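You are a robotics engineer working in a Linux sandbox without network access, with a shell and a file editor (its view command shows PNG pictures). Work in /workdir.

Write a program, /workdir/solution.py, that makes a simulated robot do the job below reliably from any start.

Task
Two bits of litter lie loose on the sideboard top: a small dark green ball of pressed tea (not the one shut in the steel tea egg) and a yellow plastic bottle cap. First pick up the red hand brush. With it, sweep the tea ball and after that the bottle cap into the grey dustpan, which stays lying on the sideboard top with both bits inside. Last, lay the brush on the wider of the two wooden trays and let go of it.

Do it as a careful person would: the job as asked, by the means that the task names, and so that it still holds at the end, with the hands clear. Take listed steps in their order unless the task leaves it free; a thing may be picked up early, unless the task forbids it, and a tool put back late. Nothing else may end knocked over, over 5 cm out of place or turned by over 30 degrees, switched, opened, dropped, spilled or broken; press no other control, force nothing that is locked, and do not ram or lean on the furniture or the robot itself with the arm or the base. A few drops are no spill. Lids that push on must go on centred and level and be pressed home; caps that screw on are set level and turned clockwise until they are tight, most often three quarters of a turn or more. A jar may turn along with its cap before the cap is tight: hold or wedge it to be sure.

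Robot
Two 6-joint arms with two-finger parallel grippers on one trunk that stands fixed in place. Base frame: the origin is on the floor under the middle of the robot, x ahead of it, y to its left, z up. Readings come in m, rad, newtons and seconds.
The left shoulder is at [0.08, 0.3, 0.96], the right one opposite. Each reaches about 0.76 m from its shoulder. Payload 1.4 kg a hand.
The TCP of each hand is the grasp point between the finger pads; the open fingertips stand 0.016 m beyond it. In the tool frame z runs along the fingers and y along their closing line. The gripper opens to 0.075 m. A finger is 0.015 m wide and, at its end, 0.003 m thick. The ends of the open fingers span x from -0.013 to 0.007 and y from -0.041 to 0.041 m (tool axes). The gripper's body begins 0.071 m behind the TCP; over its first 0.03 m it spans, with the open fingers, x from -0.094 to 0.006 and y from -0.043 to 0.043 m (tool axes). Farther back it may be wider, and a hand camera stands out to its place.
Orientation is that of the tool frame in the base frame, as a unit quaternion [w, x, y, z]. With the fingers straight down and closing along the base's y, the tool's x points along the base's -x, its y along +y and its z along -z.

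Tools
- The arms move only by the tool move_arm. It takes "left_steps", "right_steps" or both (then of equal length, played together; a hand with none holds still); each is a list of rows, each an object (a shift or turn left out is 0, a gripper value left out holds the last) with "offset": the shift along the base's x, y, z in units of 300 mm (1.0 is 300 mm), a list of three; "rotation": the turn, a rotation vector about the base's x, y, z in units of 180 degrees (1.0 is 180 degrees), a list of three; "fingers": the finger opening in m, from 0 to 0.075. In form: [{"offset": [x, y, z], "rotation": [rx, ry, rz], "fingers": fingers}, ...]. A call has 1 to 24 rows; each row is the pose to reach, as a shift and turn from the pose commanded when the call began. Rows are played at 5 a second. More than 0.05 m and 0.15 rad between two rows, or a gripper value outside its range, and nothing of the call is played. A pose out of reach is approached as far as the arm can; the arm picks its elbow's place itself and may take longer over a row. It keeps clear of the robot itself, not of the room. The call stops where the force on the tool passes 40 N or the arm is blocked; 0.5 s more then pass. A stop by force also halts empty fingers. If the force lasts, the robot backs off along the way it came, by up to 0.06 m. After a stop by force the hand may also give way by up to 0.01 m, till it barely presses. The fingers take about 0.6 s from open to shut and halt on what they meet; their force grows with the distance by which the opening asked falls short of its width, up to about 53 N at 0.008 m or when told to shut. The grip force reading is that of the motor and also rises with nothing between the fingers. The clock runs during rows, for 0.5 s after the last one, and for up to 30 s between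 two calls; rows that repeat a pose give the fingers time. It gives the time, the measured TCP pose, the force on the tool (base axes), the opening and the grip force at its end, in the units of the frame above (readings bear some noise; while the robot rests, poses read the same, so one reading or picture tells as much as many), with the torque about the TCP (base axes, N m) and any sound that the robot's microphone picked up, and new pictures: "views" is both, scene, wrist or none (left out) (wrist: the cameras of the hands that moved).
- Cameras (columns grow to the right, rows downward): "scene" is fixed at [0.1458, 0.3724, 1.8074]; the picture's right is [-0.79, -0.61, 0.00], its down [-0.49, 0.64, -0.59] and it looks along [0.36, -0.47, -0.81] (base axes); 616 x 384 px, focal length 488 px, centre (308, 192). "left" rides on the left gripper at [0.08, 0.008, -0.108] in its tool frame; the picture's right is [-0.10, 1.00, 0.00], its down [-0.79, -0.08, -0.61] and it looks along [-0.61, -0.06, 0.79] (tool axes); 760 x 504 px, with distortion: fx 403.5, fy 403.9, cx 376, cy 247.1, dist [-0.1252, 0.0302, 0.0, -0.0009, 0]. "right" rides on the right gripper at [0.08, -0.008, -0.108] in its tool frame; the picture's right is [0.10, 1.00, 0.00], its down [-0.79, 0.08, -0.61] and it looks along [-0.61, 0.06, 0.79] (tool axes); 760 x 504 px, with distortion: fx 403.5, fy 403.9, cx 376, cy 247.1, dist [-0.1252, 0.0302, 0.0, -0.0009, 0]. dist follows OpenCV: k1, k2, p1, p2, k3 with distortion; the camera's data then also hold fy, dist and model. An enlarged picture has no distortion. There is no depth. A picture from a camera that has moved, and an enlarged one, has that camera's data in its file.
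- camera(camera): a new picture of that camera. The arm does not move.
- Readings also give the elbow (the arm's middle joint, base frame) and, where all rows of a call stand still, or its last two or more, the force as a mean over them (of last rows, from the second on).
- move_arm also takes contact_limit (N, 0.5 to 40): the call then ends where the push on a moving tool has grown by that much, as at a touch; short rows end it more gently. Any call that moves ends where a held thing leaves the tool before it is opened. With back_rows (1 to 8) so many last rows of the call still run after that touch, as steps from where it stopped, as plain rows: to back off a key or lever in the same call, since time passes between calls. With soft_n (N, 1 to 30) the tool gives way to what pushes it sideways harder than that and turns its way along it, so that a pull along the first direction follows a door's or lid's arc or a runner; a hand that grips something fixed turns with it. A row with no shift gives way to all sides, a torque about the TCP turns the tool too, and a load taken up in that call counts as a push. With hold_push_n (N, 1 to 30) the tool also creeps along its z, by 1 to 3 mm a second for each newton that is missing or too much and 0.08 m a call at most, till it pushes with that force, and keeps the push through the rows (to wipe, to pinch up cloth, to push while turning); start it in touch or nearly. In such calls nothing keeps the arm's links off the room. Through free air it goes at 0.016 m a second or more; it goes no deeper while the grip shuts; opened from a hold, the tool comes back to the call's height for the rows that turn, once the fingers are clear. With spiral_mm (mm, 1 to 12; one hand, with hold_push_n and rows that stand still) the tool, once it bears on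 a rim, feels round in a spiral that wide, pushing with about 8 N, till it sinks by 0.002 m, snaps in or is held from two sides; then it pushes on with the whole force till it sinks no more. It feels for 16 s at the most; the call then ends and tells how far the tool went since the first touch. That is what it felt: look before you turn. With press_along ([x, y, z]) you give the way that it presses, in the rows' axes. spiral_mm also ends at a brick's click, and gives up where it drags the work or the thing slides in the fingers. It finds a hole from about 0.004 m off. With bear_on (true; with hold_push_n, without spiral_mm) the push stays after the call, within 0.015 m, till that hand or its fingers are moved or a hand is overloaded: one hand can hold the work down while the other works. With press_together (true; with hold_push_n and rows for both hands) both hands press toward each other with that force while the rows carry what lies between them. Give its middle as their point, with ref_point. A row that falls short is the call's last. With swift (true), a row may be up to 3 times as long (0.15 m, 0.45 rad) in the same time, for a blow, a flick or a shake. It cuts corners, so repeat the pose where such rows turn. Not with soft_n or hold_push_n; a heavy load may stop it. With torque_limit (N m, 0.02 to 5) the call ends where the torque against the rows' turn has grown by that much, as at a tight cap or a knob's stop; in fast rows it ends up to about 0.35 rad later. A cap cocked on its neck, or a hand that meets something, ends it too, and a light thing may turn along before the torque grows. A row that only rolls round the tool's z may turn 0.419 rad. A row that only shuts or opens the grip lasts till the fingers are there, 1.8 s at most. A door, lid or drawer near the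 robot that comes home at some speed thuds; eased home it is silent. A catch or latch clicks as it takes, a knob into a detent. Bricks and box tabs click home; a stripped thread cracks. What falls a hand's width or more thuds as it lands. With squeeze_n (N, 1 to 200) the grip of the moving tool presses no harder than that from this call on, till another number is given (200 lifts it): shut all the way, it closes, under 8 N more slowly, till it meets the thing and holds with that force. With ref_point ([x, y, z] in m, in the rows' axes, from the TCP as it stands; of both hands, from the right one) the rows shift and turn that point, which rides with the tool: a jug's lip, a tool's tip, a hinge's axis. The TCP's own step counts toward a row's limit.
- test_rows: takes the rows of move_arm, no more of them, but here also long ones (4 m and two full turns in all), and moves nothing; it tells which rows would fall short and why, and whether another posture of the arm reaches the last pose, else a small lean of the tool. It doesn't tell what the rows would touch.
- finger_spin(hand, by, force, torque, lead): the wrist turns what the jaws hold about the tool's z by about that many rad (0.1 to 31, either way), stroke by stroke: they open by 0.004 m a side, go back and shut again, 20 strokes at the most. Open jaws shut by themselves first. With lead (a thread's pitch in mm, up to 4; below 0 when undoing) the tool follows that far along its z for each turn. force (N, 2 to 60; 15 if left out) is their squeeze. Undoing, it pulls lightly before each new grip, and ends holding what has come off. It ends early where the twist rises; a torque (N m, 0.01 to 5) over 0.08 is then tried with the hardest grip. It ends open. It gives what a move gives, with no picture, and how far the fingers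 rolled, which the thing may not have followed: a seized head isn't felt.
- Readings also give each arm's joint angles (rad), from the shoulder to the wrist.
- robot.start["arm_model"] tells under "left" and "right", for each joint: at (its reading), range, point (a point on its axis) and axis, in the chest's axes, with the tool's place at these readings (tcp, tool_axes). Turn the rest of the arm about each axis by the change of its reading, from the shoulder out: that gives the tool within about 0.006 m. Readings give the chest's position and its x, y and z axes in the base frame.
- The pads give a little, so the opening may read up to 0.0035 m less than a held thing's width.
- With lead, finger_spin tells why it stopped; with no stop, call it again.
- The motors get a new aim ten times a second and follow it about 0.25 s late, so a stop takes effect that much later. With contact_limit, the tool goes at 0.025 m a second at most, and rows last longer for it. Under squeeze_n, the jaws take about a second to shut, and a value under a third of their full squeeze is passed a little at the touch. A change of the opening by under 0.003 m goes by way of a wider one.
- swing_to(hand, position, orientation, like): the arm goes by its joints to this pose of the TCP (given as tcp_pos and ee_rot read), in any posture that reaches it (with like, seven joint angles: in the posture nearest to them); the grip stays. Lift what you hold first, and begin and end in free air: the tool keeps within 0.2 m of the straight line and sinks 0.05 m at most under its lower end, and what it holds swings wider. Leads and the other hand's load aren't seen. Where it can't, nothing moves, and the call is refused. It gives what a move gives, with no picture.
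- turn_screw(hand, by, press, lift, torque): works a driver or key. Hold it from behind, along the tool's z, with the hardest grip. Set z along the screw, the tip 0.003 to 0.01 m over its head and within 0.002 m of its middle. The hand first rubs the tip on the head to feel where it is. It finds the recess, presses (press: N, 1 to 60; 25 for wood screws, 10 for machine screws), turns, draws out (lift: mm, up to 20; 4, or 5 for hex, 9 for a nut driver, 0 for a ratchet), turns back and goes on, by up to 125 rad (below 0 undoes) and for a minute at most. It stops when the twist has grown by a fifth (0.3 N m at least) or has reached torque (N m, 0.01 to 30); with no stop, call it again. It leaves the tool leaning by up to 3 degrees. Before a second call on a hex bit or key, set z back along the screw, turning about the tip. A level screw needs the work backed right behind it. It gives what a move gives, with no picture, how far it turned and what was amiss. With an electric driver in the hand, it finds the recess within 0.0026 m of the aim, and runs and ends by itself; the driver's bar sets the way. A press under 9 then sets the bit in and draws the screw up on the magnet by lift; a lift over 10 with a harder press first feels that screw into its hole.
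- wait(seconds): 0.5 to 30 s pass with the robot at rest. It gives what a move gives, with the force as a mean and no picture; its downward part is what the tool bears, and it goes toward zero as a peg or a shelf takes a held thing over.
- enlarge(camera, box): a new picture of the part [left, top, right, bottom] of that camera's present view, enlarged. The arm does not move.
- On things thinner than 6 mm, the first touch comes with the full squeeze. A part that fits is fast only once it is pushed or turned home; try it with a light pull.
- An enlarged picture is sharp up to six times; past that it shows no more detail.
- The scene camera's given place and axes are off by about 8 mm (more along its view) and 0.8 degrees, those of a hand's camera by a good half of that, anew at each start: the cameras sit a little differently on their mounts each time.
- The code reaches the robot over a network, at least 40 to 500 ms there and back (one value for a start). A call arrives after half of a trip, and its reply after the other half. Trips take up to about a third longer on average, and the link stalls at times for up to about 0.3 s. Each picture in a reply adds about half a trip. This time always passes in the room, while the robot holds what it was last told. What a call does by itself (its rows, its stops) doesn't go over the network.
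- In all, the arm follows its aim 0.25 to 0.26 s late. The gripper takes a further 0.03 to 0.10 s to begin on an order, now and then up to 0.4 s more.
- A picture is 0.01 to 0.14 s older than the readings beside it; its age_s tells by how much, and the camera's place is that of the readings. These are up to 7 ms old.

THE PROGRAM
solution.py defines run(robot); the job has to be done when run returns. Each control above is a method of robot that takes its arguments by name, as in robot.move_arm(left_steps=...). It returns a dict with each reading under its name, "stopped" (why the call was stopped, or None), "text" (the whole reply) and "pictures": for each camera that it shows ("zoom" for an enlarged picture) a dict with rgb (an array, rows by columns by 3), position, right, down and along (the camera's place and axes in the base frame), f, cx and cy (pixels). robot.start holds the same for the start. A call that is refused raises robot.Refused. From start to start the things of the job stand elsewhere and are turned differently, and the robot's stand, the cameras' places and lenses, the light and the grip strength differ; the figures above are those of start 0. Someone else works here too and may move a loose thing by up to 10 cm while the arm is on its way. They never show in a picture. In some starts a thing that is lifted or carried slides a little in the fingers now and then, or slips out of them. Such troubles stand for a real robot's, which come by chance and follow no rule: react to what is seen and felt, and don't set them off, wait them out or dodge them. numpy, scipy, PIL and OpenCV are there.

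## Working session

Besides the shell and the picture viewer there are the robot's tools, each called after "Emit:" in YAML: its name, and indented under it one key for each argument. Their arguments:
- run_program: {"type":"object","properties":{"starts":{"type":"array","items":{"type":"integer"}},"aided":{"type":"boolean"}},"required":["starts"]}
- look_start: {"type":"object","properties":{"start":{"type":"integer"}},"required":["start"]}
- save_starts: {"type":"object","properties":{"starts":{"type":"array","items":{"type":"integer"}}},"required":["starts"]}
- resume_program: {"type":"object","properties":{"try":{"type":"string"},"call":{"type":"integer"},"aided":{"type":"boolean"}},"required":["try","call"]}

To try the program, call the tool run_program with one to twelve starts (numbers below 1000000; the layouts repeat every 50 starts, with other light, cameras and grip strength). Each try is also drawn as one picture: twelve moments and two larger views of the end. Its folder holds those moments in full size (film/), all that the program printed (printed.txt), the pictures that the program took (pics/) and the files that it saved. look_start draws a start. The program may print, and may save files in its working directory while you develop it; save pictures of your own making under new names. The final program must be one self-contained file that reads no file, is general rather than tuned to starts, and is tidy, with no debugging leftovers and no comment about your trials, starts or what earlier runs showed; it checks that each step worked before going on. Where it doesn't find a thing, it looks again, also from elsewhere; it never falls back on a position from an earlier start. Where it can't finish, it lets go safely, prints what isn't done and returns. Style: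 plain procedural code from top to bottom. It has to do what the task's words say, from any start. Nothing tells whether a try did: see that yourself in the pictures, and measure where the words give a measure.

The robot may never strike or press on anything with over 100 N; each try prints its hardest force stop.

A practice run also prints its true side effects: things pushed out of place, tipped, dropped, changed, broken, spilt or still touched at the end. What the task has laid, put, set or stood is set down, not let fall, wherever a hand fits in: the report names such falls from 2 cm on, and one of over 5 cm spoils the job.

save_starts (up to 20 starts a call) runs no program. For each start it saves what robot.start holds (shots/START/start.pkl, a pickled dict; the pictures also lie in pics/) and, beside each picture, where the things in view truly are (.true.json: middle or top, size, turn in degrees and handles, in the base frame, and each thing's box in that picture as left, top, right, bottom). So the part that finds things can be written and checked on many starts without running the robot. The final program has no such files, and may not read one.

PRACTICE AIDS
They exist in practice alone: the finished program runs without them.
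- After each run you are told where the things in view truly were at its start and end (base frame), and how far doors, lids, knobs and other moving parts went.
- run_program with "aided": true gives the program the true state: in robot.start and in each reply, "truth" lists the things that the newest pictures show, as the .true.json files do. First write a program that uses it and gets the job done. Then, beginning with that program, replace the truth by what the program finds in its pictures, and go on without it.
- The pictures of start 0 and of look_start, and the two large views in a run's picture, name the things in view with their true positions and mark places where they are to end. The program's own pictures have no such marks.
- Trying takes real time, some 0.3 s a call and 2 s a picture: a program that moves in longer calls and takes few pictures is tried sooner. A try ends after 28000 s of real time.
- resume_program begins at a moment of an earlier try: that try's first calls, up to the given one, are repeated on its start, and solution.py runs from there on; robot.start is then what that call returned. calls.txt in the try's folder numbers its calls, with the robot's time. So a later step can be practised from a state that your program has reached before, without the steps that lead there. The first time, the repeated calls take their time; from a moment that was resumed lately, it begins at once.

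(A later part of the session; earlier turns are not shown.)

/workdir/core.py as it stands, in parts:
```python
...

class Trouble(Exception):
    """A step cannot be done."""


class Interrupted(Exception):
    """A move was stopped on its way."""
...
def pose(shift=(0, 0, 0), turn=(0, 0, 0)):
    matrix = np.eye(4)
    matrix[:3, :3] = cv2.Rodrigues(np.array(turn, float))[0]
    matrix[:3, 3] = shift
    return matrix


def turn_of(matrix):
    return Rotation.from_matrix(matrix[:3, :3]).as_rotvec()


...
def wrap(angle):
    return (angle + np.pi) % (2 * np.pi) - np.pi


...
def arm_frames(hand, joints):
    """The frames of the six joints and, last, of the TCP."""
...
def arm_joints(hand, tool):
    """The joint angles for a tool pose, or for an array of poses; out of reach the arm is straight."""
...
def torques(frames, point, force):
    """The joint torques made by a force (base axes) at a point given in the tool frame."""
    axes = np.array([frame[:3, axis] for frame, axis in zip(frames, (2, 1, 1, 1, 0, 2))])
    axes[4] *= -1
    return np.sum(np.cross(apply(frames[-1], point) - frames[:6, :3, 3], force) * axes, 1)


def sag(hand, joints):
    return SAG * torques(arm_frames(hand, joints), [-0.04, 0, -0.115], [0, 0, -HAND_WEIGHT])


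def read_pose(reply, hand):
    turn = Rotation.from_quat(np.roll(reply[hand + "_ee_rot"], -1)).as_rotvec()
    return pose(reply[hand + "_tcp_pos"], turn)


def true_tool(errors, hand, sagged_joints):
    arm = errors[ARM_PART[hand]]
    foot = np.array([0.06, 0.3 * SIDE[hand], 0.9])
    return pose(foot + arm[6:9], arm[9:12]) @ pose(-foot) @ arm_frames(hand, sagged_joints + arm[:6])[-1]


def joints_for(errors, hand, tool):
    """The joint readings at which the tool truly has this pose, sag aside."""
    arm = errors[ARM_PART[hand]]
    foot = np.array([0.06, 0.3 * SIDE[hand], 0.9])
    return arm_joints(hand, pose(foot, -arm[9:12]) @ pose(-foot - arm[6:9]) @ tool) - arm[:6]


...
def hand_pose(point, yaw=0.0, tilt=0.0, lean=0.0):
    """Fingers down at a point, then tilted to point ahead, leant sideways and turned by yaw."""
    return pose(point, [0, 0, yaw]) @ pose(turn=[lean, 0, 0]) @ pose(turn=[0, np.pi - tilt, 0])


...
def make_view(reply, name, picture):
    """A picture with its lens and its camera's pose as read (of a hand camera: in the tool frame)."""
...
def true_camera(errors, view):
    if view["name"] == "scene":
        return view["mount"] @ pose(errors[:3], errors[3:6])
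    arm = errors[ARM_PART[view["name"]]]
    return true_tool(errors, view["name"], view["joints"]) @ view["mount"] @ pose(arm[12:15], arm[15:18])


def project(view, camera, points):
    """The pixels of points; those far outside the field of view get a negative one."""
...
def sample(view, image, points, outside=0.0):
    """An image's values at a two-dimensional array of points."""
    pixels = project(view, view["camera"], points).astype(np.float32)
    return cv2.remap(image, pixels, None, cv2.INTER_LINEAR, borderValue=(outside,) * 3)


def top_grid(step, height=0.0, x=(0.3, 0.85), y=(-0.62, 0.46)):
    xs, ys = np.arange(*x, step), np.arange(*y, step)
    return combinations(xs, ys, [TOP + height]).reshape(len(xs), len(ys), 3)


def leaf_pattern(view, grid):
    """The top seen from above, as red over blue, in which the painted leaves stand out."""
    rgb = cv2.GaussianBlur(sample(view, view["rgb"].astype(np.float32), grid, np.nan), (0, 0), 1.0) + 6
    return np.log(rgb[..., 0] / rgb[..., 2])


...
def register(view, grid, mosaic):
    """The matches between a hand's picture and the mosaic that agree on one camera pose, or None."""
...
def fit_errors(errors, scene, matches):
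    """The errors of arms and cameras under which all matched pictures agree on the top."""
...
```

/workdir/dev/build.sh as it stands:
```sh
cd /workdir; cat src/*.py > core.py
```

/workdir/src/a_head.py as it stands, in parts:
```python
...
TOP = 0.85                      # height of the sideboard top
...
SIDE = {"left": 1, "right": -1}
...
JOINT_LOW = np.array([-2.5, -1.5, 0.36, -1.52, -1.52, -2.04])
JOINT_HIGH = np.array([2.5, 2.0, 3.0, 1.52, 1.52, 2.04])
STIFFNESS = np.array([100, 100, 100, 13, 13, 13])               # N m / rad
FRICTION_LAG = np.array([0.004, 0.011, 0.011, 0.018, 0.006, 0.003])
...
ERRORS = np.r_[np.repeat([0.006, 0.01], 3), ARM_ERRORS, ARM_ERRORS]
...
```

View /workdir/start0/pics/000_scene.png

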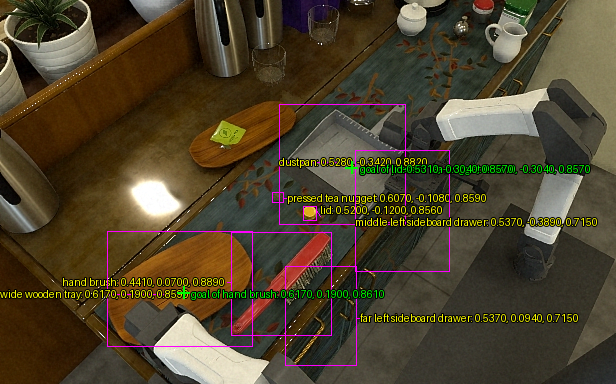

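```bash
cd /workdir; cat dev/col.py; cat dev/summ.py; python dev/summ.py | head -60; cat shots/0/pics/*scene*.true.json | head -c 5000
```

```text
import sys; sys.path.insert(0,'/workdir')
from core import *
import pickle
np.set_printoptions(suppress=True,precision=2,linewidth=170)
D=pickle.load(open('dev/cal.pkl','rb'))
def cloth(v):
    c=sample(v,v['rgb'],top_grid(0.01,0,(0.4,0.72),(-0.5,0.35))).reshape(-1,3).astype(float)
    c=c[(c[:,1]>1.05*c[:,0])&(c[:,2]>0.7*c[:,1])&(c[:,1]>20)]
    return np.median(c,0),len(c)
H=np.zeros((2,500,500),np.float32)
for d,(sv,hv,e,T) in D.items():
    print(d,[tuple(cloth(v)[0].astype(int).tolist()) for v in sv[:3]+hv[1:3]+hv[9:11]])
    for v in sv[1:]+hv:
        n=cv2.GaussianBlur(v['rgb'].astype(np.float32),(0,0),1.2)/cloth(v)[0].astype(np.float32)
        c=sample(v,n,top_grid(0.001,0,(0.38,0.72),(-0.3,0.3))).reshape(-1,3); c=c[c[:,1]>0]+0.05
        a=np.log(c[:,0]/c[:,1]); b=np.log(c[:,1]/c[:,2]); l=np.log(c[:,0])
        H[0]+=np.histogram2d(b,a,500,[[-.5,2],[-.5,2]])[0]; k=(b>0.3)|(a>.6); H[1]+=np.histogram2d(l[k],a[k],500,[[-1,1.5],[-.5,2]])[0]
ims=[]
for h in H:
    im=cv2.applyColorMap(np.clip(np.log1p(h)*35,0,255).astype(np.uint8),cv2.COLORMAP_TURBO); im[::100]=255; im[:,::100]=255; ims.append(im)
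cv2.imwrite('dev/a.png',np.hstack(ims))
import pickle, json, glob, os, numpy as np, cv2
ids=sorted(int(os.path.basename(d)) for d in glob.glob('shots/*'))
names=set()
for i in ids:
    s=pickle.load(open(f'shots/{i}/start.pkl','rb'))
    t={x['name']:x for x in json.load(open(f'shots/{i}/pics/000_scene.true.json'))['things']}
    names|=set(t)
    f=lambda n:('%.2f %.2f %4d'%(*t[n]['centre'][:2],t[n]['yaw']) if n in t else '---')
    if i>13: print(i,'B',f('hand brush'),'| T',f('pressed tea nugget')[:-5],'| C',f('lid')[:-5],'| D',f('dustpan'),'| W',f('wide wooden tray'),'| L',np.round(s['left_tcp_pos'],2),'R',np.round(s['right_tcp_pos'],2))
print(names)
for k in range(0,len(ids),9):
    ims=[]
    for i in ids[k:k+9]:
        im=cv2.imread(f'shots/{i}/pics/000_scene.png'); cv2.putText(im,str(i),(5,25),0,0.9,(0,255,255),2); ims.append(im)
    while len(ims)<9: ims.append(ims[0]*0)
    cv2.imwrite(f'dev/m{k//9}.jpg',np.vstack([np.hstack(ims[j:j+3]) for j in (0,3,6)]),[1,92])
14 B 0.45 0.20  124 | T 0.64 -0.00 | C 0.52 -0.07 | D 0.49 -0.31   -3 | W 0.70 0.29 -110 | L [0.31 0.3  0.89] R [ 0.39 -0.3   0.89]
15 B 0.40 0.18   81 | T 0.47 0.00 | C 0.52 -0.07 | D 0.59 -0.31   90 | W 0.72 0.23  -45 | L [0.31 0.3  0.89] R [ 0.4  -0.3   0.88]
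16 B 0.48 0.14  -92 | T 0.52 -0.04 | C 0.57 -0.12 | D 0.64 -0.36   90 | W 0.77 0.22   -2 | L [0.4  0.3  0.89] R [ 0.4  -0.3   0.88]
17 B 0.46 0.14   79 | T 0.67 0.01 | C 0.57 -0.07 | D 0.60 -0.34   92 | W 0.73 0.27   69 | L [0.4  0.3  0.89] R [ 0.4  -0.3   0.88]
18 B 0.41 0.22  -77 | T 0.46 0.01 | C 0.52 -0.02 | D 0.59 -0.26   90 | W 0.70 0.28   23 | L [0.5  0.3  0.88] R [ 0.4  -0.3   0.88]
19 B 0.49 0.30  -82 | T 0.70 -0.00 | C 0.57 -0.07 | D 0.64 -0.31   90 | W 0.74 0.28  -91 | L [0.31 0.55 0.89] R [ 0.4  -0.3   0.88]
20 B 0.43 0.17  -78 | T 0.47 -0.09 | C 0.52 -0.07 | D 0.49 -0.32   93 | W 0.68 0.24  147 | L [0.3  0.3  0.89] R [ 0.4  -0.3   0.89]
21 B 0.35 -0.02   96 | T 0.62 -0.07 | C 0.47 -0.07 | D 0.54 -0.31   90 | W 0.61 0.20 -152 | L [0.4  0.3  0.89] R [ 0.31 -0.3   0.88]
22 B 0.41 0.26  -92 | T 0.41 -0.05 | C 0.47 -0.07 | D 0.43 -0.27    0 | W 0.62 0.28   88 | L [0.32 0.54 0.89] R [ 0.5  -0.3   0.88]
23 B 0.49 0.29  -93 | T 0.56 0.03 | C 0.52 -0.07 | D 0.59 -0.31   90 | W 0.67 0.25  106 | L [0.31 0.55 0.89] R [ 0.4  -0.3   0.88]
24 B 0.41 0.24  -85 | T 0.58 -0.07 | C 0.52 -0.07 | D 0.59 -0.31   90 | W 0.66 0.20 -132 | L [0.31 0.3  0.89] R [ 0.4  -0.3   0.88]
25 B 0.40 0.19   77 | T 0.56 0.05 | C 0.52 -0.02 | D 0.59 -0.26   90 | W 0.68 0.26    2 | L [0.31 0.3  0.89] R [ 0.39 -0.3   0.89]
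26 B 0.50 0.31  -87 | T 0.65 -0.00 | C 0.62 -0.07 | D 0.69 -0.31   90 | W 0.78 0.27  102 | L [0.32 0.55 0.89] R [ 0.4  -0.3   0.88]
27 B 0.41 0.16   97 | T 0.42 -0.01 | C 0.47 -0.07 | D 0.54 -0.31   90 | W 0.65 0.13    3 | L [0.31 0.3  0.89] R [ 0.31 -0.3   0.88]
28 B 0.42 0.09   80 | T 0.61 -0.03 | C 0.52 -0.07 | D 0.50 -0.36   90 | W 0.72 0.24  123 | L [0.4  0.3  0.89] R [ 0.4  -0.3   0.89]
29 B 0.45 0.31  -80 | T 0.64 -0.02 | C 0.52 -0.02 | D 0.50 -0.25    3 | W 0.70 0.34 -138 | L [0.3  0.56 0.89] R [ 0.5  -0.3   0.88]
30 B 0.46 0.20   75 | T 0.49 0.00 | C 0.52 -0.07 | D 0.49 -0.33   91 | W 0.65 0.19   90 | L [0.4  0.3  0.89] R [ 0.4  -0.3   0.88]
31 B 0.42 0.02   78 | T 0.65 -0.03 | C 0.52 -0.07 | D 0.59 -0.31   90 | W 0.67 0.25   52 | L [0.4  0.3  0.88] R [ 0.4  -0.3   0.88]
32 B 0.47 0.25  -77 | T 0.64 -0.00 | C 0.57 -0.07 | D 0.51 -0.34   91 | W 0.71 0.21  -21 | L [0.31 0.3  0.89] R [ 0.4  -0.3   0.88]
33 B 0.49 0.21  -83 | T 0.67 0.01 | C 0.57 -0.02 | D 0.64 -0.26   90 | W 0.72 0.18 -172 | L [0.31 0.3  0.89] R [ 0.4  -0.3   0.88]
34 B 0.45 0.26 -126 | T 0.52 0.00 | C 0.52 -0.07 | D 0.59 -0.31   90 | W 0.73 0.20 -125 | L [0.31 0.3  0.88] R [ 0.4  -0.3   0.88]
35 B 0.45 0.19  -89 | T 0.58 -0.01 | C 0.57 -0.12 | D 0.58 -0.41   95 | W 0.74 0.24 -129 | L [0.3  0.3  0.89] R [ 0.4  -0.3   0.88]
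{'narrow wooden tray', 'glass', 'dustpan', 'lid', 'torn wrapper scrap', 'pressed tea nugget', 'wide wooden tray', 'middle left sideboard drawer', 'hand brush', 'far left sideboard drawer', 'empty tea wrapper'}
{"time_s": 0.0, "things": [{"name": "hand brush", "centre": [0.441, 0.07, 0.889], "size": [0.284, 0.036, 0.078], "yaw": -91.0, "tilt": 0, "foot_top_z": [0.85, 0.928], "handles": [[0.443, 0.154, 0.913]], "box": [231, 232, 331, 335]}, {"name": "pressed tea nugget", "centre": [0.607, -0.108, 0.859], "size": [0.026, 0.026, 0.018], "yaw": -28.0, "tilt": 0, "foot_top_z": [0.85, 0.867], "box": [272, 192, 283, 202]}, {"name": "dustpan", "centre": [0.528, -0.342, 0.882], "size": [0.343, 0.245, 0.064], "yaw": 85.0, "tilt": 0, "foot_top_z": [0.85, 0.914], "handles": [[0.519, -0.46, 0.899]], "box": [279, 104, 405, 224]}, {"name": "lid", "centre": [0.52, -0.12, 0.856], "size": [0.032, 0.032, 0.013], "yaw": -90.0, "tilt": 0, "foot_top_z": [0.85, 0.863], "box": [303, 206, 316, 220]}, {"name": "wide wooden tray", "centre": [0.617, 0.19, 0.859], "size": [0.3, 0.188, 0.018], "yaw": -108.0, "tilt": 0, "foot_top_z": [0.85, 0.868], "box": [107, 231, 252, 346]}, {"name": "middle left sideboard drawer", "centre": [0.537, -0.389, 0.715], "handles": [[0.356, -0.389, 0.735]], "moves": "slides", "axis": [-1.0, 0.0, 0.0], "now": 0.0, "shut_open": [0.0, 0.32], "box": [355, 150, 449, 271]}, {"name": "far left sideboard drawer", "centre": [0.537, 0.094, 0.715], "handles": [[0.356, 0.094, 0.735]], "moves": "slides", "axis": [-1.0, 0.0, 0.0], "now": 0.0, "shut_open": [0.0, 0.32], "box": [285, 266, 356, 365]}]}
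```

```bash
cd /workdir; cat > dev/ortho.py <<'EOF'
import sys; sys.path.insert(0,'/workdir')
from core import *
import pickle
D=pickle.load(open('dev/cal.pkl','rb'))
rows=[]
g=top_grid(0.002,0,(0.25,0.98),(-0.65,0.55))
for d,(sv,hv,e,T) in D.items():
    m=np.zeros(g.shape,np.uint8)
    for v in sorted(sv,key=lambda v:v['lens'][0,0]):
        p=sample(v,v['rgb'].astype(np.float32),g,np.nan); m=np.where(np.isnan(p),m,p)
    r=[m]+[sample(v,v['rgb'],g) for v in (hv[0],hv[8])]
    rows.append(np.hstack([x[::-1,::-1] for x in r]))
cv2.imwrite('dev/a.jpg',np.clip(np.vstack(rows)[...,::-1]*1.4,0,255),[1,90])
EOF
python dev/ortho.py
```

```text
[ WARN:0@1.599] global loadsave.cpp:1063 imwrite_ Unsupported depth image for selected encoder is fallbacked to CV_8U.
```

View /workdir/dev/a.jpg

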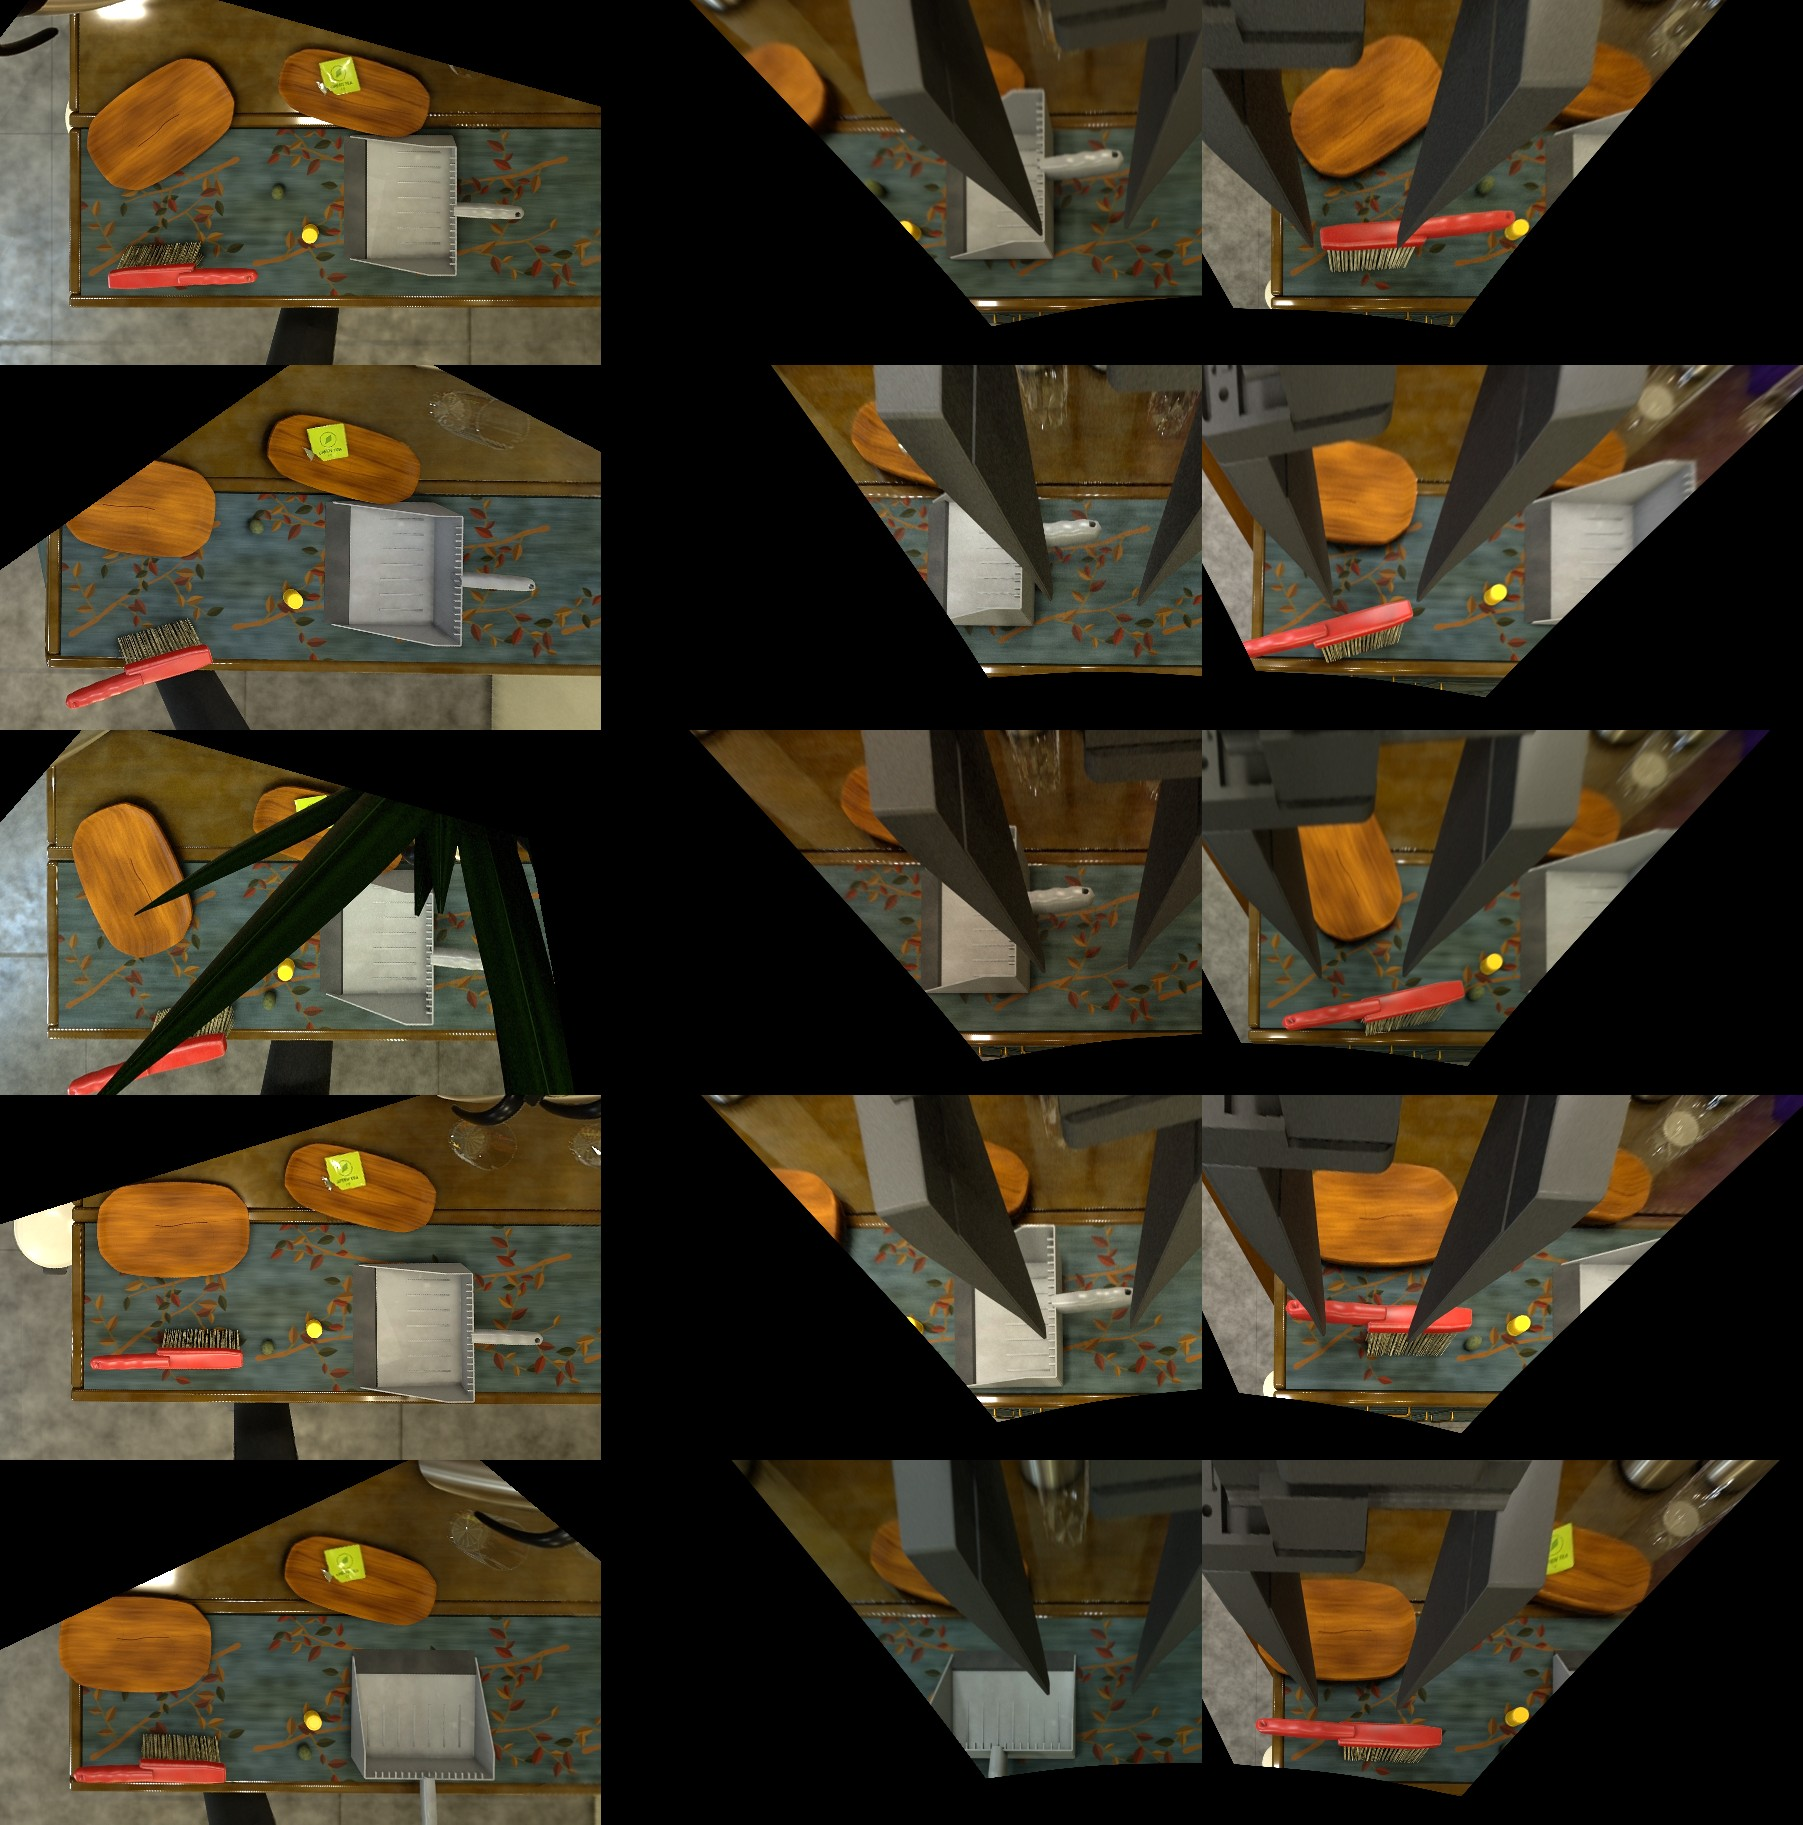

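```bash
cd /workdir; ls runs/006_start4/pics runs/009_start4/pics | grep png | tr '\n' ' '; python - <<'EOF'
import pickle,cv2,numpy as np
ims=[]
for d in ('006_start4','009_start4'):
    L=pickle.load(open(f'/workdir/runs/{d}/log.pkl','rb'))
    for x in L:
        for k,p in x[1]['pictures'].items():
            im=cv2.resize(p['rgb'][...,::-1],(456,302)); cv2.putText(im,f'{x[0]} {k}',(3,16),0,.55,(0,255,255),1); ims.append(im)
print(len(ims)); ims=ims[:16]
while len(ims)%4: ims.append(ims[0]*0)
cv2.imwrite('/workdir/dev/a.jpg',np.vstack([np.hstack(ims[i:i+4]) for i in range(0,len(ims),4)]),[1,90])
EOF
```

```text
000_left.png 000_right.png 000_scene.png 006_left.png 006_scene.png 007_left.png 007_scene.png 008_left.png 008_scene.png 009_left.png 009_scene.png 010_scene.png 011_scene.png 012_scene.png 013_scene.png 014_scene.png 015_scene.png 016_scene.png 017_scene.png 018_scene.png 019_scene.png 012_left.png 012_scene.png 016_right.png 016_scene.png 019_left.png 019_scene.png 020_scene.png 021_scene.png 022_scene.png 023_scene.png 024_scene.png 025_scene.png 026_scene.png 027_scene.png 028_zoom.png 029_right.png 28
```

View /workdir/dev/a.jpg

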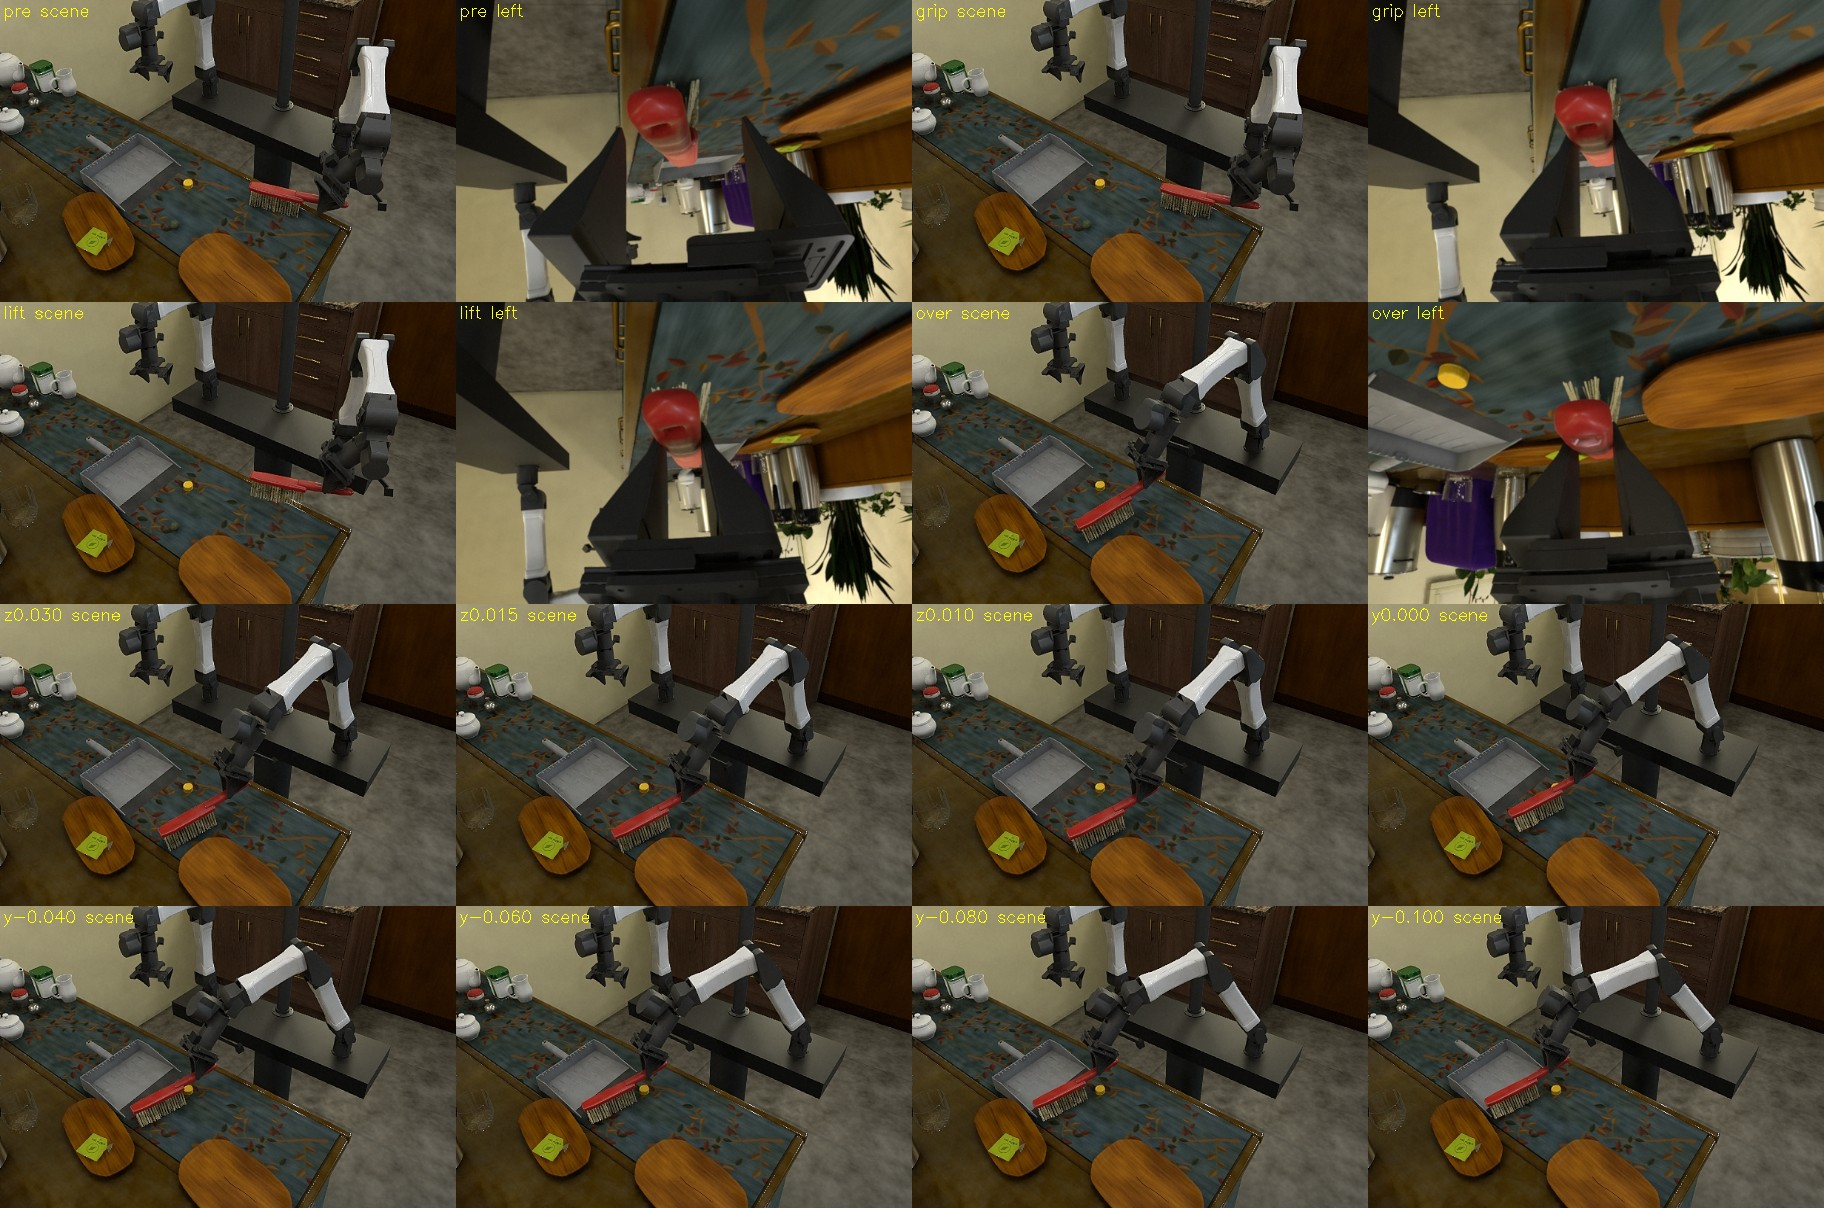

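```bash
cd /workdir; cat kin.py | head -80; cat > src/d_motion.py <<'EOF'


# ---------------------------------------------------------------- moving

def joints_now(job, hand):
    return arm_joints(hand, read_pose(job["reply"], hand))


def tool_now(job, hand):
    joints = joints_now(job, hand)
    return true_tool(job["errors"], hand, joints + sag(hand, joints))


def joints_wanted(job, hand, tool):
    joints = joints_for(job["errors"], hand, tool)
    return np.clip(joints - sag(hand, joints), JOINT_LOW, JOINT_HIGH)


def take_stock(job, hand):
    """Make the commanded pose a known one, by commanding the pose that the arm has."""
    joints = np.clip(joints_now(job, hand), JOINT_LOW, JOINT_HIGH)
    tool = arm_frames(hand, joints)[-1]
    quaternion = np.roll(Rotation.from_matrix(tool[:3, :3]).as_quat(), 1)
    try:
        job["reply"] = job["robot"].swing_to(hand=hand, position=tool[:3, 3].tolist(), orientation=quaternion.tolist())
    except job["robot"].Refused as refusal:
        print("Going on from the readings:", refusal)
    job["command"][hand], job["aim"][hand] = joints, tool_now(job, hand)


def play(job, hand, commands, fingers=None, **options):
    """Command a series of joint angles."""
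    fine = [job["command"][hand]]
    for command in np.clip(commands, JOINT_LOW, JOINT_HIGH):
        change = np.linalg.inv(arm_frames(hand, fine[-1])[-1]) @ arm_frames(hand, command)[-1]
        count = int(max(np.linalg.norm(change[:3, 3]) / 0.04, np.linalg.norm(turn_of(change)) / 0.12))
        fine += list(np.linspace(fine[-1], command, count + 2)[1:])
    for first in range(1, len(fine), 24):
        start = arm_frames(hand, job["command"][hand])[-1]
        rows = []
        for command in fine[first:first + 24]:
            tool = arm_frames(hand, command)[-1]
            rows.append({"offset": ((tool[:3, 3] - start[:3, 3]) / 0.3).tolist(),
                         "rotation": (turn_of(tool @ np.linalg.inv(start)) / np.pi).tolist()})
        if fingers is not None:
            rows[0]["fingers"] = fingers
        reply = job["robot"].move_arm(**{hand + "_steps": rows}, **options)
        job["reply"], job["command"][hand] = reply, command
        if reply["stopped"] or "out of reach" in reply["text"]:
            take_stock(job, hand)
            raise Interrupted(reply["stopped"] or "a pose was out of reach")


def follow(job, hand, tools, fingers=None):
    """Take the tool through true poses, leading the soft joints by their friction and their loads."""
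    before, lag, commands = joints_wanted(job, hand, job["aim"][hand]), job["lag"][hand], []
    for tool in tools:
        joints = joints_wanted(job, hand, tool)
        lag = np.clip(lag + 4 * (joints - before), -FRICTION_LAG, FRICTION_LAG)
        load = sum(torques(arm_frames(hand, joints), point, force) for point, force in job["efforts"][hand])
        commands.append(joints + lag + load / STIFFNESS)
        before = joints
    job["aim"][hand], job["lag"][hand] = tools[-1], lag
    play(job, hand, commands, fingers)


def between(start, end, step):
    """Poses along the straight way from start to end, turning by yaw, lean and tilt."""
    ends = []
    for tool in (start, end):
        yaw, lean, pitch = Rotation.from_matrix(tool[:3, :3]).as_euler("ZXY")
        ends.append(np.r_[tool[:3, 3], yaw, wrap(np.pi - pitch), lean])
    way = ends[1] - ends[0]
    count = int(max(np.linalg.norm(way[:3]), 0.3 * np.linalg.norm(way[3:])) / step)
    return [hand_pose(values[:3], *values[3:]) for values in np.linspace(*ends, count + 2)[1:]]


def glide(job, hand, tool, step=0.03, fingers=None):
    follow(job, hand, between(job["aim"][hand], tool, step), fingers)
EOF
cat > src/e_survey.py <<'EOF'


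# ---------------------------------------------------------------- looking

def photo(job, name, centre=None, radius=None):
    """A new view; the scene camera's can be enlarged to a circle on the top."""
    if centre is None:
        picture = job["robot"].camera(camera=name)["pictures"][name]
    else:
        angles = np.arange(12) * np.pi / 6
        ring = np.c_[centre[0] + radius * np.cos(angles), centre[1] + radius * np.sin(angles), [TOP, TOP + 0.06] * 6]
        size = np.array(job["scene"]["rgb"].shape[1::-1])
        pixels = np.clip(project(job["scene"], job["scene"]["camera"], ring), 0, size)
        span = size * max(1 / 6, np.max(np.ptp(pixels, axis=0) / size))
        corner = np.clip((pixels.min(0) + pixels.max(0) - span) / 2, 0, size - span)
        box = np.r_[corner, corner + span].round().astype(int).tolist()
        picture = job["robot"].enlarge(camera=name, box=box)["pictures"]["zoom"]
    view = make_view(job["reply"], name, picture)
    view["camera"] = true_camera(job["errors"], view)
    return view


def park(job, hand):
    aim = job["aim"][hand]
    glide(job, hand, pose([0, 0, max(0, TOP + 0.14 - aim[2, 3])]) @ aim)
    glide(job, hand, hand_pose([0.2, 0.53 * SIDE[hand], TOP + 0.15], 0.95 * SIDE[hand]))


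def calibrate(job):
    """Match the hands' pictures of the top to the scene camera's. Returns all the views taken."""
    for hand in SIDE:
        park(job, hand)
        take_stock(job, hand)
    job["scene"] = photo(job, "scene")
    views = [job["scene"]] + [photo(job, "scene", *circle) for circle in SCENE_CIRCLES]
    grid = top_grid(0.001)
    mosaic = np.zeros(grid.shape[:2], np.float32)
    for view in views:
        pattern = leaf_pattern(view, grid)
        mosaic = np.where(np.isnan(pattern), mosaic, pattern)
    matches = []
    for hand in ("right", "left"):
        for x, y, height, *angles in LOOKOUTS[hand]:
            glide(job, hand, hand_pose([x, y, TOP + height], *angles))
            job["reply"] = job["robot"].wait(seconds=0.5)
            views.append(photo(job, hand))
            match = register(views[-1], grid, mosaic)
            if match:
                matches.append((views[-1], *match))
        park(job, hand)
    job["errors"] = fit_errors(job["errors"], job["scene"], matches)
    for view in views:
        view["camera"] = true_camera(job["errors"], view)
    for hand in SIDE:
        job["aim"][hand] = tool_now(job, hand)
    job["matches"] = matches
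    return views


def new_job(robot):
    job = {"robot": robot, "reply": robot.start, "errors": np.zeros(len(ERRORS)),
           "lag": {hand: np.zeros(6) for hand in SIDE}, "efforts": {hand: [] for hand in SIDE}}
    job["command"] = {hand: joints_now(job, hand) for hand in SIDE}
    job["aim"] = {hand: tool_now(job, hand) for hand in SIDE}
    return job
EOF
python - <<'EOF'
s=open('/workdir/src/a_head.py').read()
s=s.replace('''

class Trouble''','''
# Where to look: circles (centre, radius) to enlarge, and hand poses (x, y, height, yaw, tilt, lean).
SCENE_CIRCLES = [((0.6, 0.22), 0.29), ((0.58, -0.3), 0.26), ((0.55, -0.02), 0.19)]
LOOKOUTS = {"right": [(0.44, -0.42, 0.15, 0.0, 0.3, 0.0), (0.42, -0.2, 0.15, 0.3, 0.0, 0.0),
                      (0.48, -0.1, 0.15, 1.3, 0.0, 0.0), (0.5, -0.05, 0.18, 0.5, 0.3, -0.3),
                      (0.42, -0.08, 0.14, 0.4, 0.45, 0.3), (0.45, -0.05, 0.15, -0.6, 0.0, 0.0)],
            "left": [(0.4, 0.25, 0.15, 0.0, 0.0, 0.0), (0.42, 0.0, 0.15, 0.3, 0.1, 0.0),
                     (0.38, 0.02, 0.14, -0.1, 0.55, 0.0), (0.42, -0.08, 0.15, -0.3, 0.4, -0.3),
                     (0.45, 0.05, 0.15, -0.4, 0.2, 0.35), (0.5, 0.12, 0.15, -1.57, 0.3, 0.0),
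                     (0.45, 0.28, 0.15, -1.4, 0.5, 0.0)]}


class Trouble''',1)
open('/workdir/src/a_head.py','w').write(s)
EOF
bash dev/build.sh
cat > solution.py <<'EOF'
import sys; sys.path.insert(0,'/workdir')
import core, pickle, time
from core import *
def run(robot):
    log=[]; op=core.play
    def play(job,hand,c,*a,**k):
        op(job,hand,c,*a,**k); log.append((hand,joints_wanted(job,hand,job['aim'][hand]),job['command'][hand],job['lag'][hand],joints_now(job,hand)))
    core.play=play
    job=new_job(robot); t=time.time()
    views=calibrate(job)
    T={t['name']:t for t in robot.start['truth']}
    T.update({t['name']:t for t in robot.camera(camera='scene')['truth']})
    print([int(any(m[0] is v for m in job['matches'])) for v in views[4:]],round(time.time()-t))
    pickle.dump((views,job['errors'],T,log,job['matches']),open('log.pkl','wb'))
EOF
```

```text
import numpy as np
from scipy.spatial.transform import Rotation as Rot
def rv(v): return Rot.from_rotvec(v).as_matrix()
def rz(a): return rv([0,0,a])
def ry(a): return rv([0,a,0])
def rx(a): return rv([a,0,0])
DOWN=np.diag([-1.,1,-1])
def quat(q): return Rot.from_quat([q[1],q[2],q[3],q[0]]).as_matrix()
def toolR(yaw,tilt,side=0): return rz(yaw)@rx(side)@ry(-tilt)@DOWN
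def fk(m,q):
    R=np.eye(3); t=np.zeros(3)
    for a,p,ax,v in zip(m['at'],m['point'],m['axis'],q):
        r=rv(np.array(ax)*(v-a)); p=np.array(p)
        t=t+R@(p-r@p); R=R@r
    return R@np.array(m['tcp'])+t+[0,0,.96], R@np.array(m['tool_axes']).T
def ik(hand,p,R):
    """returns q(6), margin(m of stretch)"""
    w=p+R@np.array([-0.044,0,-0.1665])-np.array([0.06,0.3 if hand=='left' else -0.3,0.96])
    q1=np.arctan2(w[1],w[0]); r=np.hypot(w[0],w[1])-0.02
    A=rz(-q1)@R; z=A[:,2]
    pitch=np.arctan2(z[0],z[2])%(2*np.pi)
    q5=np.arcsin(z[1])
    B=(ry(pitch)@rx(-q5)).T@A
    q6=np.arctan2(B[1,0],B[0,0])
    a=r-0.074*np.sin(pitch); b=w[2]-0.074*np.cos(pitch)
    d=np.hypot(a,b); L1,L2=0.264,0.2522
    e=np.arccos(np.clip((d*d-L1*L1-L2*L2)/(2*L1*L2),-1,1))
    q2=np.arctan2(a,b)-np.arctan2(L2*np.sin(e),L1+L2*np.cos(e))
    q3=e+0.2405
    return np.array([q1,q2,q3,pitch-q2-q3,q5,q6]),L1+L2-d
def ok(hand,p,R):
    q,m=ik(hand,p,R)
    return m>0.008 and abs(q[3])<1.48 and abs(q[4])<1.45 and abs(q[5])<2.0 and q[2]<2.9
class Bot:
    def __init__(s,robot):
        s.r=robot; s.last=robot.start
        s.cmd={h:s.pose(h) for h in('left','right')}
    def pose(s,h): return np.array(s.last[h+'_tcp_pos']),quat(s.last[h+'_ee_rot'])
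    def go(s,h,p,R=None,fingers=None,step=0.03,hold=0,**kw):
        p0,R0=s.cmd[h]; p=np.array(p,float)
        if R is None: R=R0
        w=Rot.from_matrix(R@R0.T).as_rotvec(); d=p-p0
        n=int(max(1,np.ceil(np.linalg.norm(d)/step),np.ceil(np.linalg.norm(w)/0.12)))
        k=0
        while k<n:
            m=min(n-k,24-hold)
            rows=[{'offset':list(d*(i+1)/n/0.3),'rotation':list(w*(i+1)/n/np.pi)} for i in range(m)]
            rows+=[dict(rows[-1]) for _ in range(hold)]
            if fingers is not None:
                for r in rows: r['fingers']=fingers
            s.last=s.r.move_arm(**{h+'_steps':rows},**kw); k+=m
            if s.last['stopped'] or 'out of reach' in s.last['text']:
                print('STOP',s.last['stopped'],[l for l in s.last['text'].split('\n') if 'reach' in l]); s.cmd[h]=s.pose(h); return s.last
        s.cmd[h]=(p,R); return s.last
    def err(s,h):
        p,R=s.pose(h); return np.round((p-s.cmd[h][0])*1000,1),np.round(np.degrees(Rot.from_matrix(R@s.cmd[h][1].T).as_rotvec()),1)
def proj(c,P):
    d=np.asarray(P,float)-c['position']; z=d@c['along']
    x,y=d@c['right']/z,d@c['down']/z
    if 'dist' in c:
        k1,k2,p1,p2,k3=c['dist']; r=x*x+y*y; g=1+k1*r+k2*r*r+k3*r**3
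        x,y=x*g+2*p1*x*y+p2*(r+2*x*x),y*g+p1*(r+2*y*y)+2*p2*x*y
    return np.stack([c['cx']+c['f']*x,c['cy']+c.get('fy',c['f'])*y],-1)
def zoom(robot,P,rad):
    c=robot.start['pictures']['scene']; cx,cy=proj(c,P); w=max(51.5,rad*c['f']/np.linalg.norm(np.array(P)-c['position']))
    w=min(w,300); cx=np.clip(cx,w+.01,615.99-w); cy=np.clip(cy,w/1.6+.01,383.99-w/1.6)
    return robot.enlarge(camera='scene',box=[float(v) for v in(cx-w,cy-w/1.6,cx+w,cy+w/1.6)])
def qread(r,h): return ik(h,np.array(r[h+'_tcp_pos']),quat(r[h+'_ee_rot']))[0]
def report(b,log,tag,r,h='left'):
    log.append((tag,r,b.cmd[h])); T={t['name']:t for t in r['truth']}
    D=T['dustpan']; Rd=rz(np.radians(D['yaw'])); M=np.array(D['centre'])+0.1715*Rd[:,0]; M[2]=0.85
    f=lambda n:('%4d %4d %3d y%d t%d'%(*(Rd.T@(np.array(T[n]['centre'])-M)*1e3).round(),T[n]['yaw'],T[n]['tilt']) if n in T else None)
    dq=np.round((qread(r,h)-ik(h,*b.cmd[h])[0])*1e3).astype(int)
    print('%-7s'%tag,b.err(h)[0].round().astype(int),dq,'B',f('hand brush'),'f',round(T['hand brush']['foot_top_z'][0]*1e3-850),'|C',f('lid'),'|T',f('pressed tea nugget'),'|D',D['centre'][:2],D['yaw'])
    return T
```

Emit:
run_program:
  starts: [126,121]
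  aided: true

```text
start 126: the program crashed; ended at 12 s after 7 calls; force stops 0; side effects: none; picture: runs/012_start126/film.png
truly, at the start (base frame, m): hand brush middle [0.504, 0.307, 0.889], turned -87.0 degrees; pressed tea nugget middle [0.645, -0.001, 0.859], turned -40.0 degrees; dustpan middle [0.69, -0.308, 0.882], turned 90.0 degrees; lid middle [0.62, -0.07, 0.856], turned -90.0 degrees; wide wooden tray middle [0.777, 0.272, 0.859], turned 102.0 degrees; middle left sideboard drawer middle [0.637, -0.339, 0.715], slid to 0.0 (shut 0.0, open 0.32)
truly, at the end (base frame, m): hand brush middle [0.504, 0.307, 0.889], turned -87.0 degrees; pressed tea nugget middle [0.645, -0.001, 0.859], turned -40.0 degrees; dustpan middle [0.69, -0.308, 0.882], turned 90.0 degrees; lid middle [0.62, -0.07, 0.856], turned -90.0 degrees; wide wooden tray middle [0.777, 0.272, 0.859], turned 102.0 degrees
truly, parts that move: middle left sideboard drawer slides from 0 (shut) to 320 (open) mm: 0 at the start, 0 to 0 on the way, 0 at the end
Traceback (most recent call last):
  File "solution.py", line 10, in run
    views=calibrate(job)
  File "/workdir/core.py", line 385, in calibrate
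    views = [job["scene"]] + [photo(job, "scene", *circle) for circle in SCENE_CIRCLES]
                                                                         ^^^^^^^^^^^^^
NameError: name 'SCENE_CIRCLES' is not defined

start 121: the program crashed; ended at 12 s after 7 calls; force stops 0; side effects: none; picture: runs/012_start121/film.png
truly, at the start (base frame, m): hand brush middle [0.346, -0.016, 0.889], turned 96.0 degrees; pressed tea nugget middle [0.617, -0.075, 0.859], turned -87.0 degrees; dustpan middle [0.54, -0.308, 0.882], turned 90.0 degrees; lid middle [0.47, -0.07, 0.856], turned -90.0 degrees; wide wooden tray middle [0.612, 0.203, 0.859], turned -152.0 degrees; far left sideboard drawer middle [0.487, 0.144, 0.715], slid to 0.0 (shut 0.0, open 0.32); middle left sideboard drawer middle [0.487, -0.339, 0.715], slid to 0.0 (shut 0.0, open 0.32)
truly, at the end (base frame, m): hand brush middle [0.346, -0.016, 0.889], turned 96.0 degrees; pressed tea nugget middle [0.617, -0.075, 0.859], turned -87.0 degrees; dustpan middle [0.54, -0.308, 0.882], turned 90.0 degrees; lid middle [0.47, -0.07, 0.856], turned -90.0 degrees; wide wooden tray middle [0.612, 0.203, 0.859], turned -152.0 degrees
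truly, parts that move: far left sideboard drawer slides from 0 (shut) to 320 (open) mm: 0 at the start, 0 to 0 on the way, 0 at the end; middle left sideboard drawer slides from 0 (shut) to 320 (open) mm: 0 at the start, 0 to 0 on the way, 0 at the end
Traceback (most recent call last):
  File "solution.py", line 10, in run
    views=calibrate(job)
  File "/workdir/core.py", line 385, in calibrate
    views = [job["scene"]] + [photo(job, "scene", *circle) for circle in SCENE_CIRCLES]
                                                                         ^^^^^^^^^^^^^
NameError: name 'SCENE_CIRCLES' is not defined
```

```bash
cd /workdir; grep -n "SCENE_CIRCLES\|class Trouble" src/*.py core.py; tail -5 src/a_head.py; head -12 src/b_geom.py
```

```text
src/b_geom.py:3:class Trouble(Exception):
src/e_survey.py:35:    views = [job["scene"]] + [photo(job, "scene", *circle) for circle in SCENE_CIRCLES]
core.py:33:class Trouble(Exception):
core.py:385:    views = [job["scene"]] + [photo(job, "scene", *circle) for circle in SCENE_CIRCLES]
# Expected size of the errors: the scene camera's mount, then for each arm its joint offsets,
# the mount of its foot and the mount of its camera.
ARM_ERRORS = np.repeat([0.012, 0.05, 0.003, 0.003, 0.002, 0.005], 3)
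ERRORS = np.r_[np.repeat([0.006, 0.01], 3), ARM_ERRORS, ARM_ERRORS]
ARM_PART = {"left": slice(6, 24), "right": slice(24, 42)}


class Trouble(Exception):
    """A step cannot be done."""


class Interrupted(Exception):
    """A move was stopped on its way."""


# ---------------------------------------------------------------- poses and arm geometry
```

```bash
cd /workdir; cat >> src/a_head.py <<'EOF'

# Where to look: circles (centre, radius) to enlarge, and hand poses (x, y, height, yaw, tilt, lean).
SCENE_CIRCLES = [((0.6, 0.22), 0.29), ((0.58, -0.3), 0.26), ((0.55, -0.02), 0.19)]
LOOKOUTS = {"right": [(0.44, -0.42, 0.15, 0.0, 0.3, 0.0), (0.42, -0.2, 0.15, 0.3, 0.0, 0.0),
                      (0.48, -0.1, 0.15, 1.3, 0.0, 0.0), (0.5, -0.05, 0.18, 0.5, 0.3, -0.3),
                      (0.42, -0.08, 0.14, 0.4, 0.45, 0.3), (0.45, -0.05, 0.15, -0.6, 0.0, 0.0)],
            "left": [(0.4, 0.25, 0.15, 0.0, 0.0, 0.0), (0.42, 0.0, 0.15, 0.3, 0.1, 0.0),
                     (0.38, 0.02, 0.14, -0.1, 0.55, 0.0), (0.42, -0.08, 0.15, -0.3, 0.4, -0.3),
                     (0.45, 0.05, 0.15, -0.4, 0.2, 0.35), (0.5, 0.12, 0.15, -1.57, 0.3, 0.0),
                     (0.45, 0.28, 0.15, -1.4, 0.5, 0.0)]}
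EOF
bash dev/build.sh; python -m pyflakes core.py 2>&1 | head -3
```

```text
python3.13: No module named pyflakes
```

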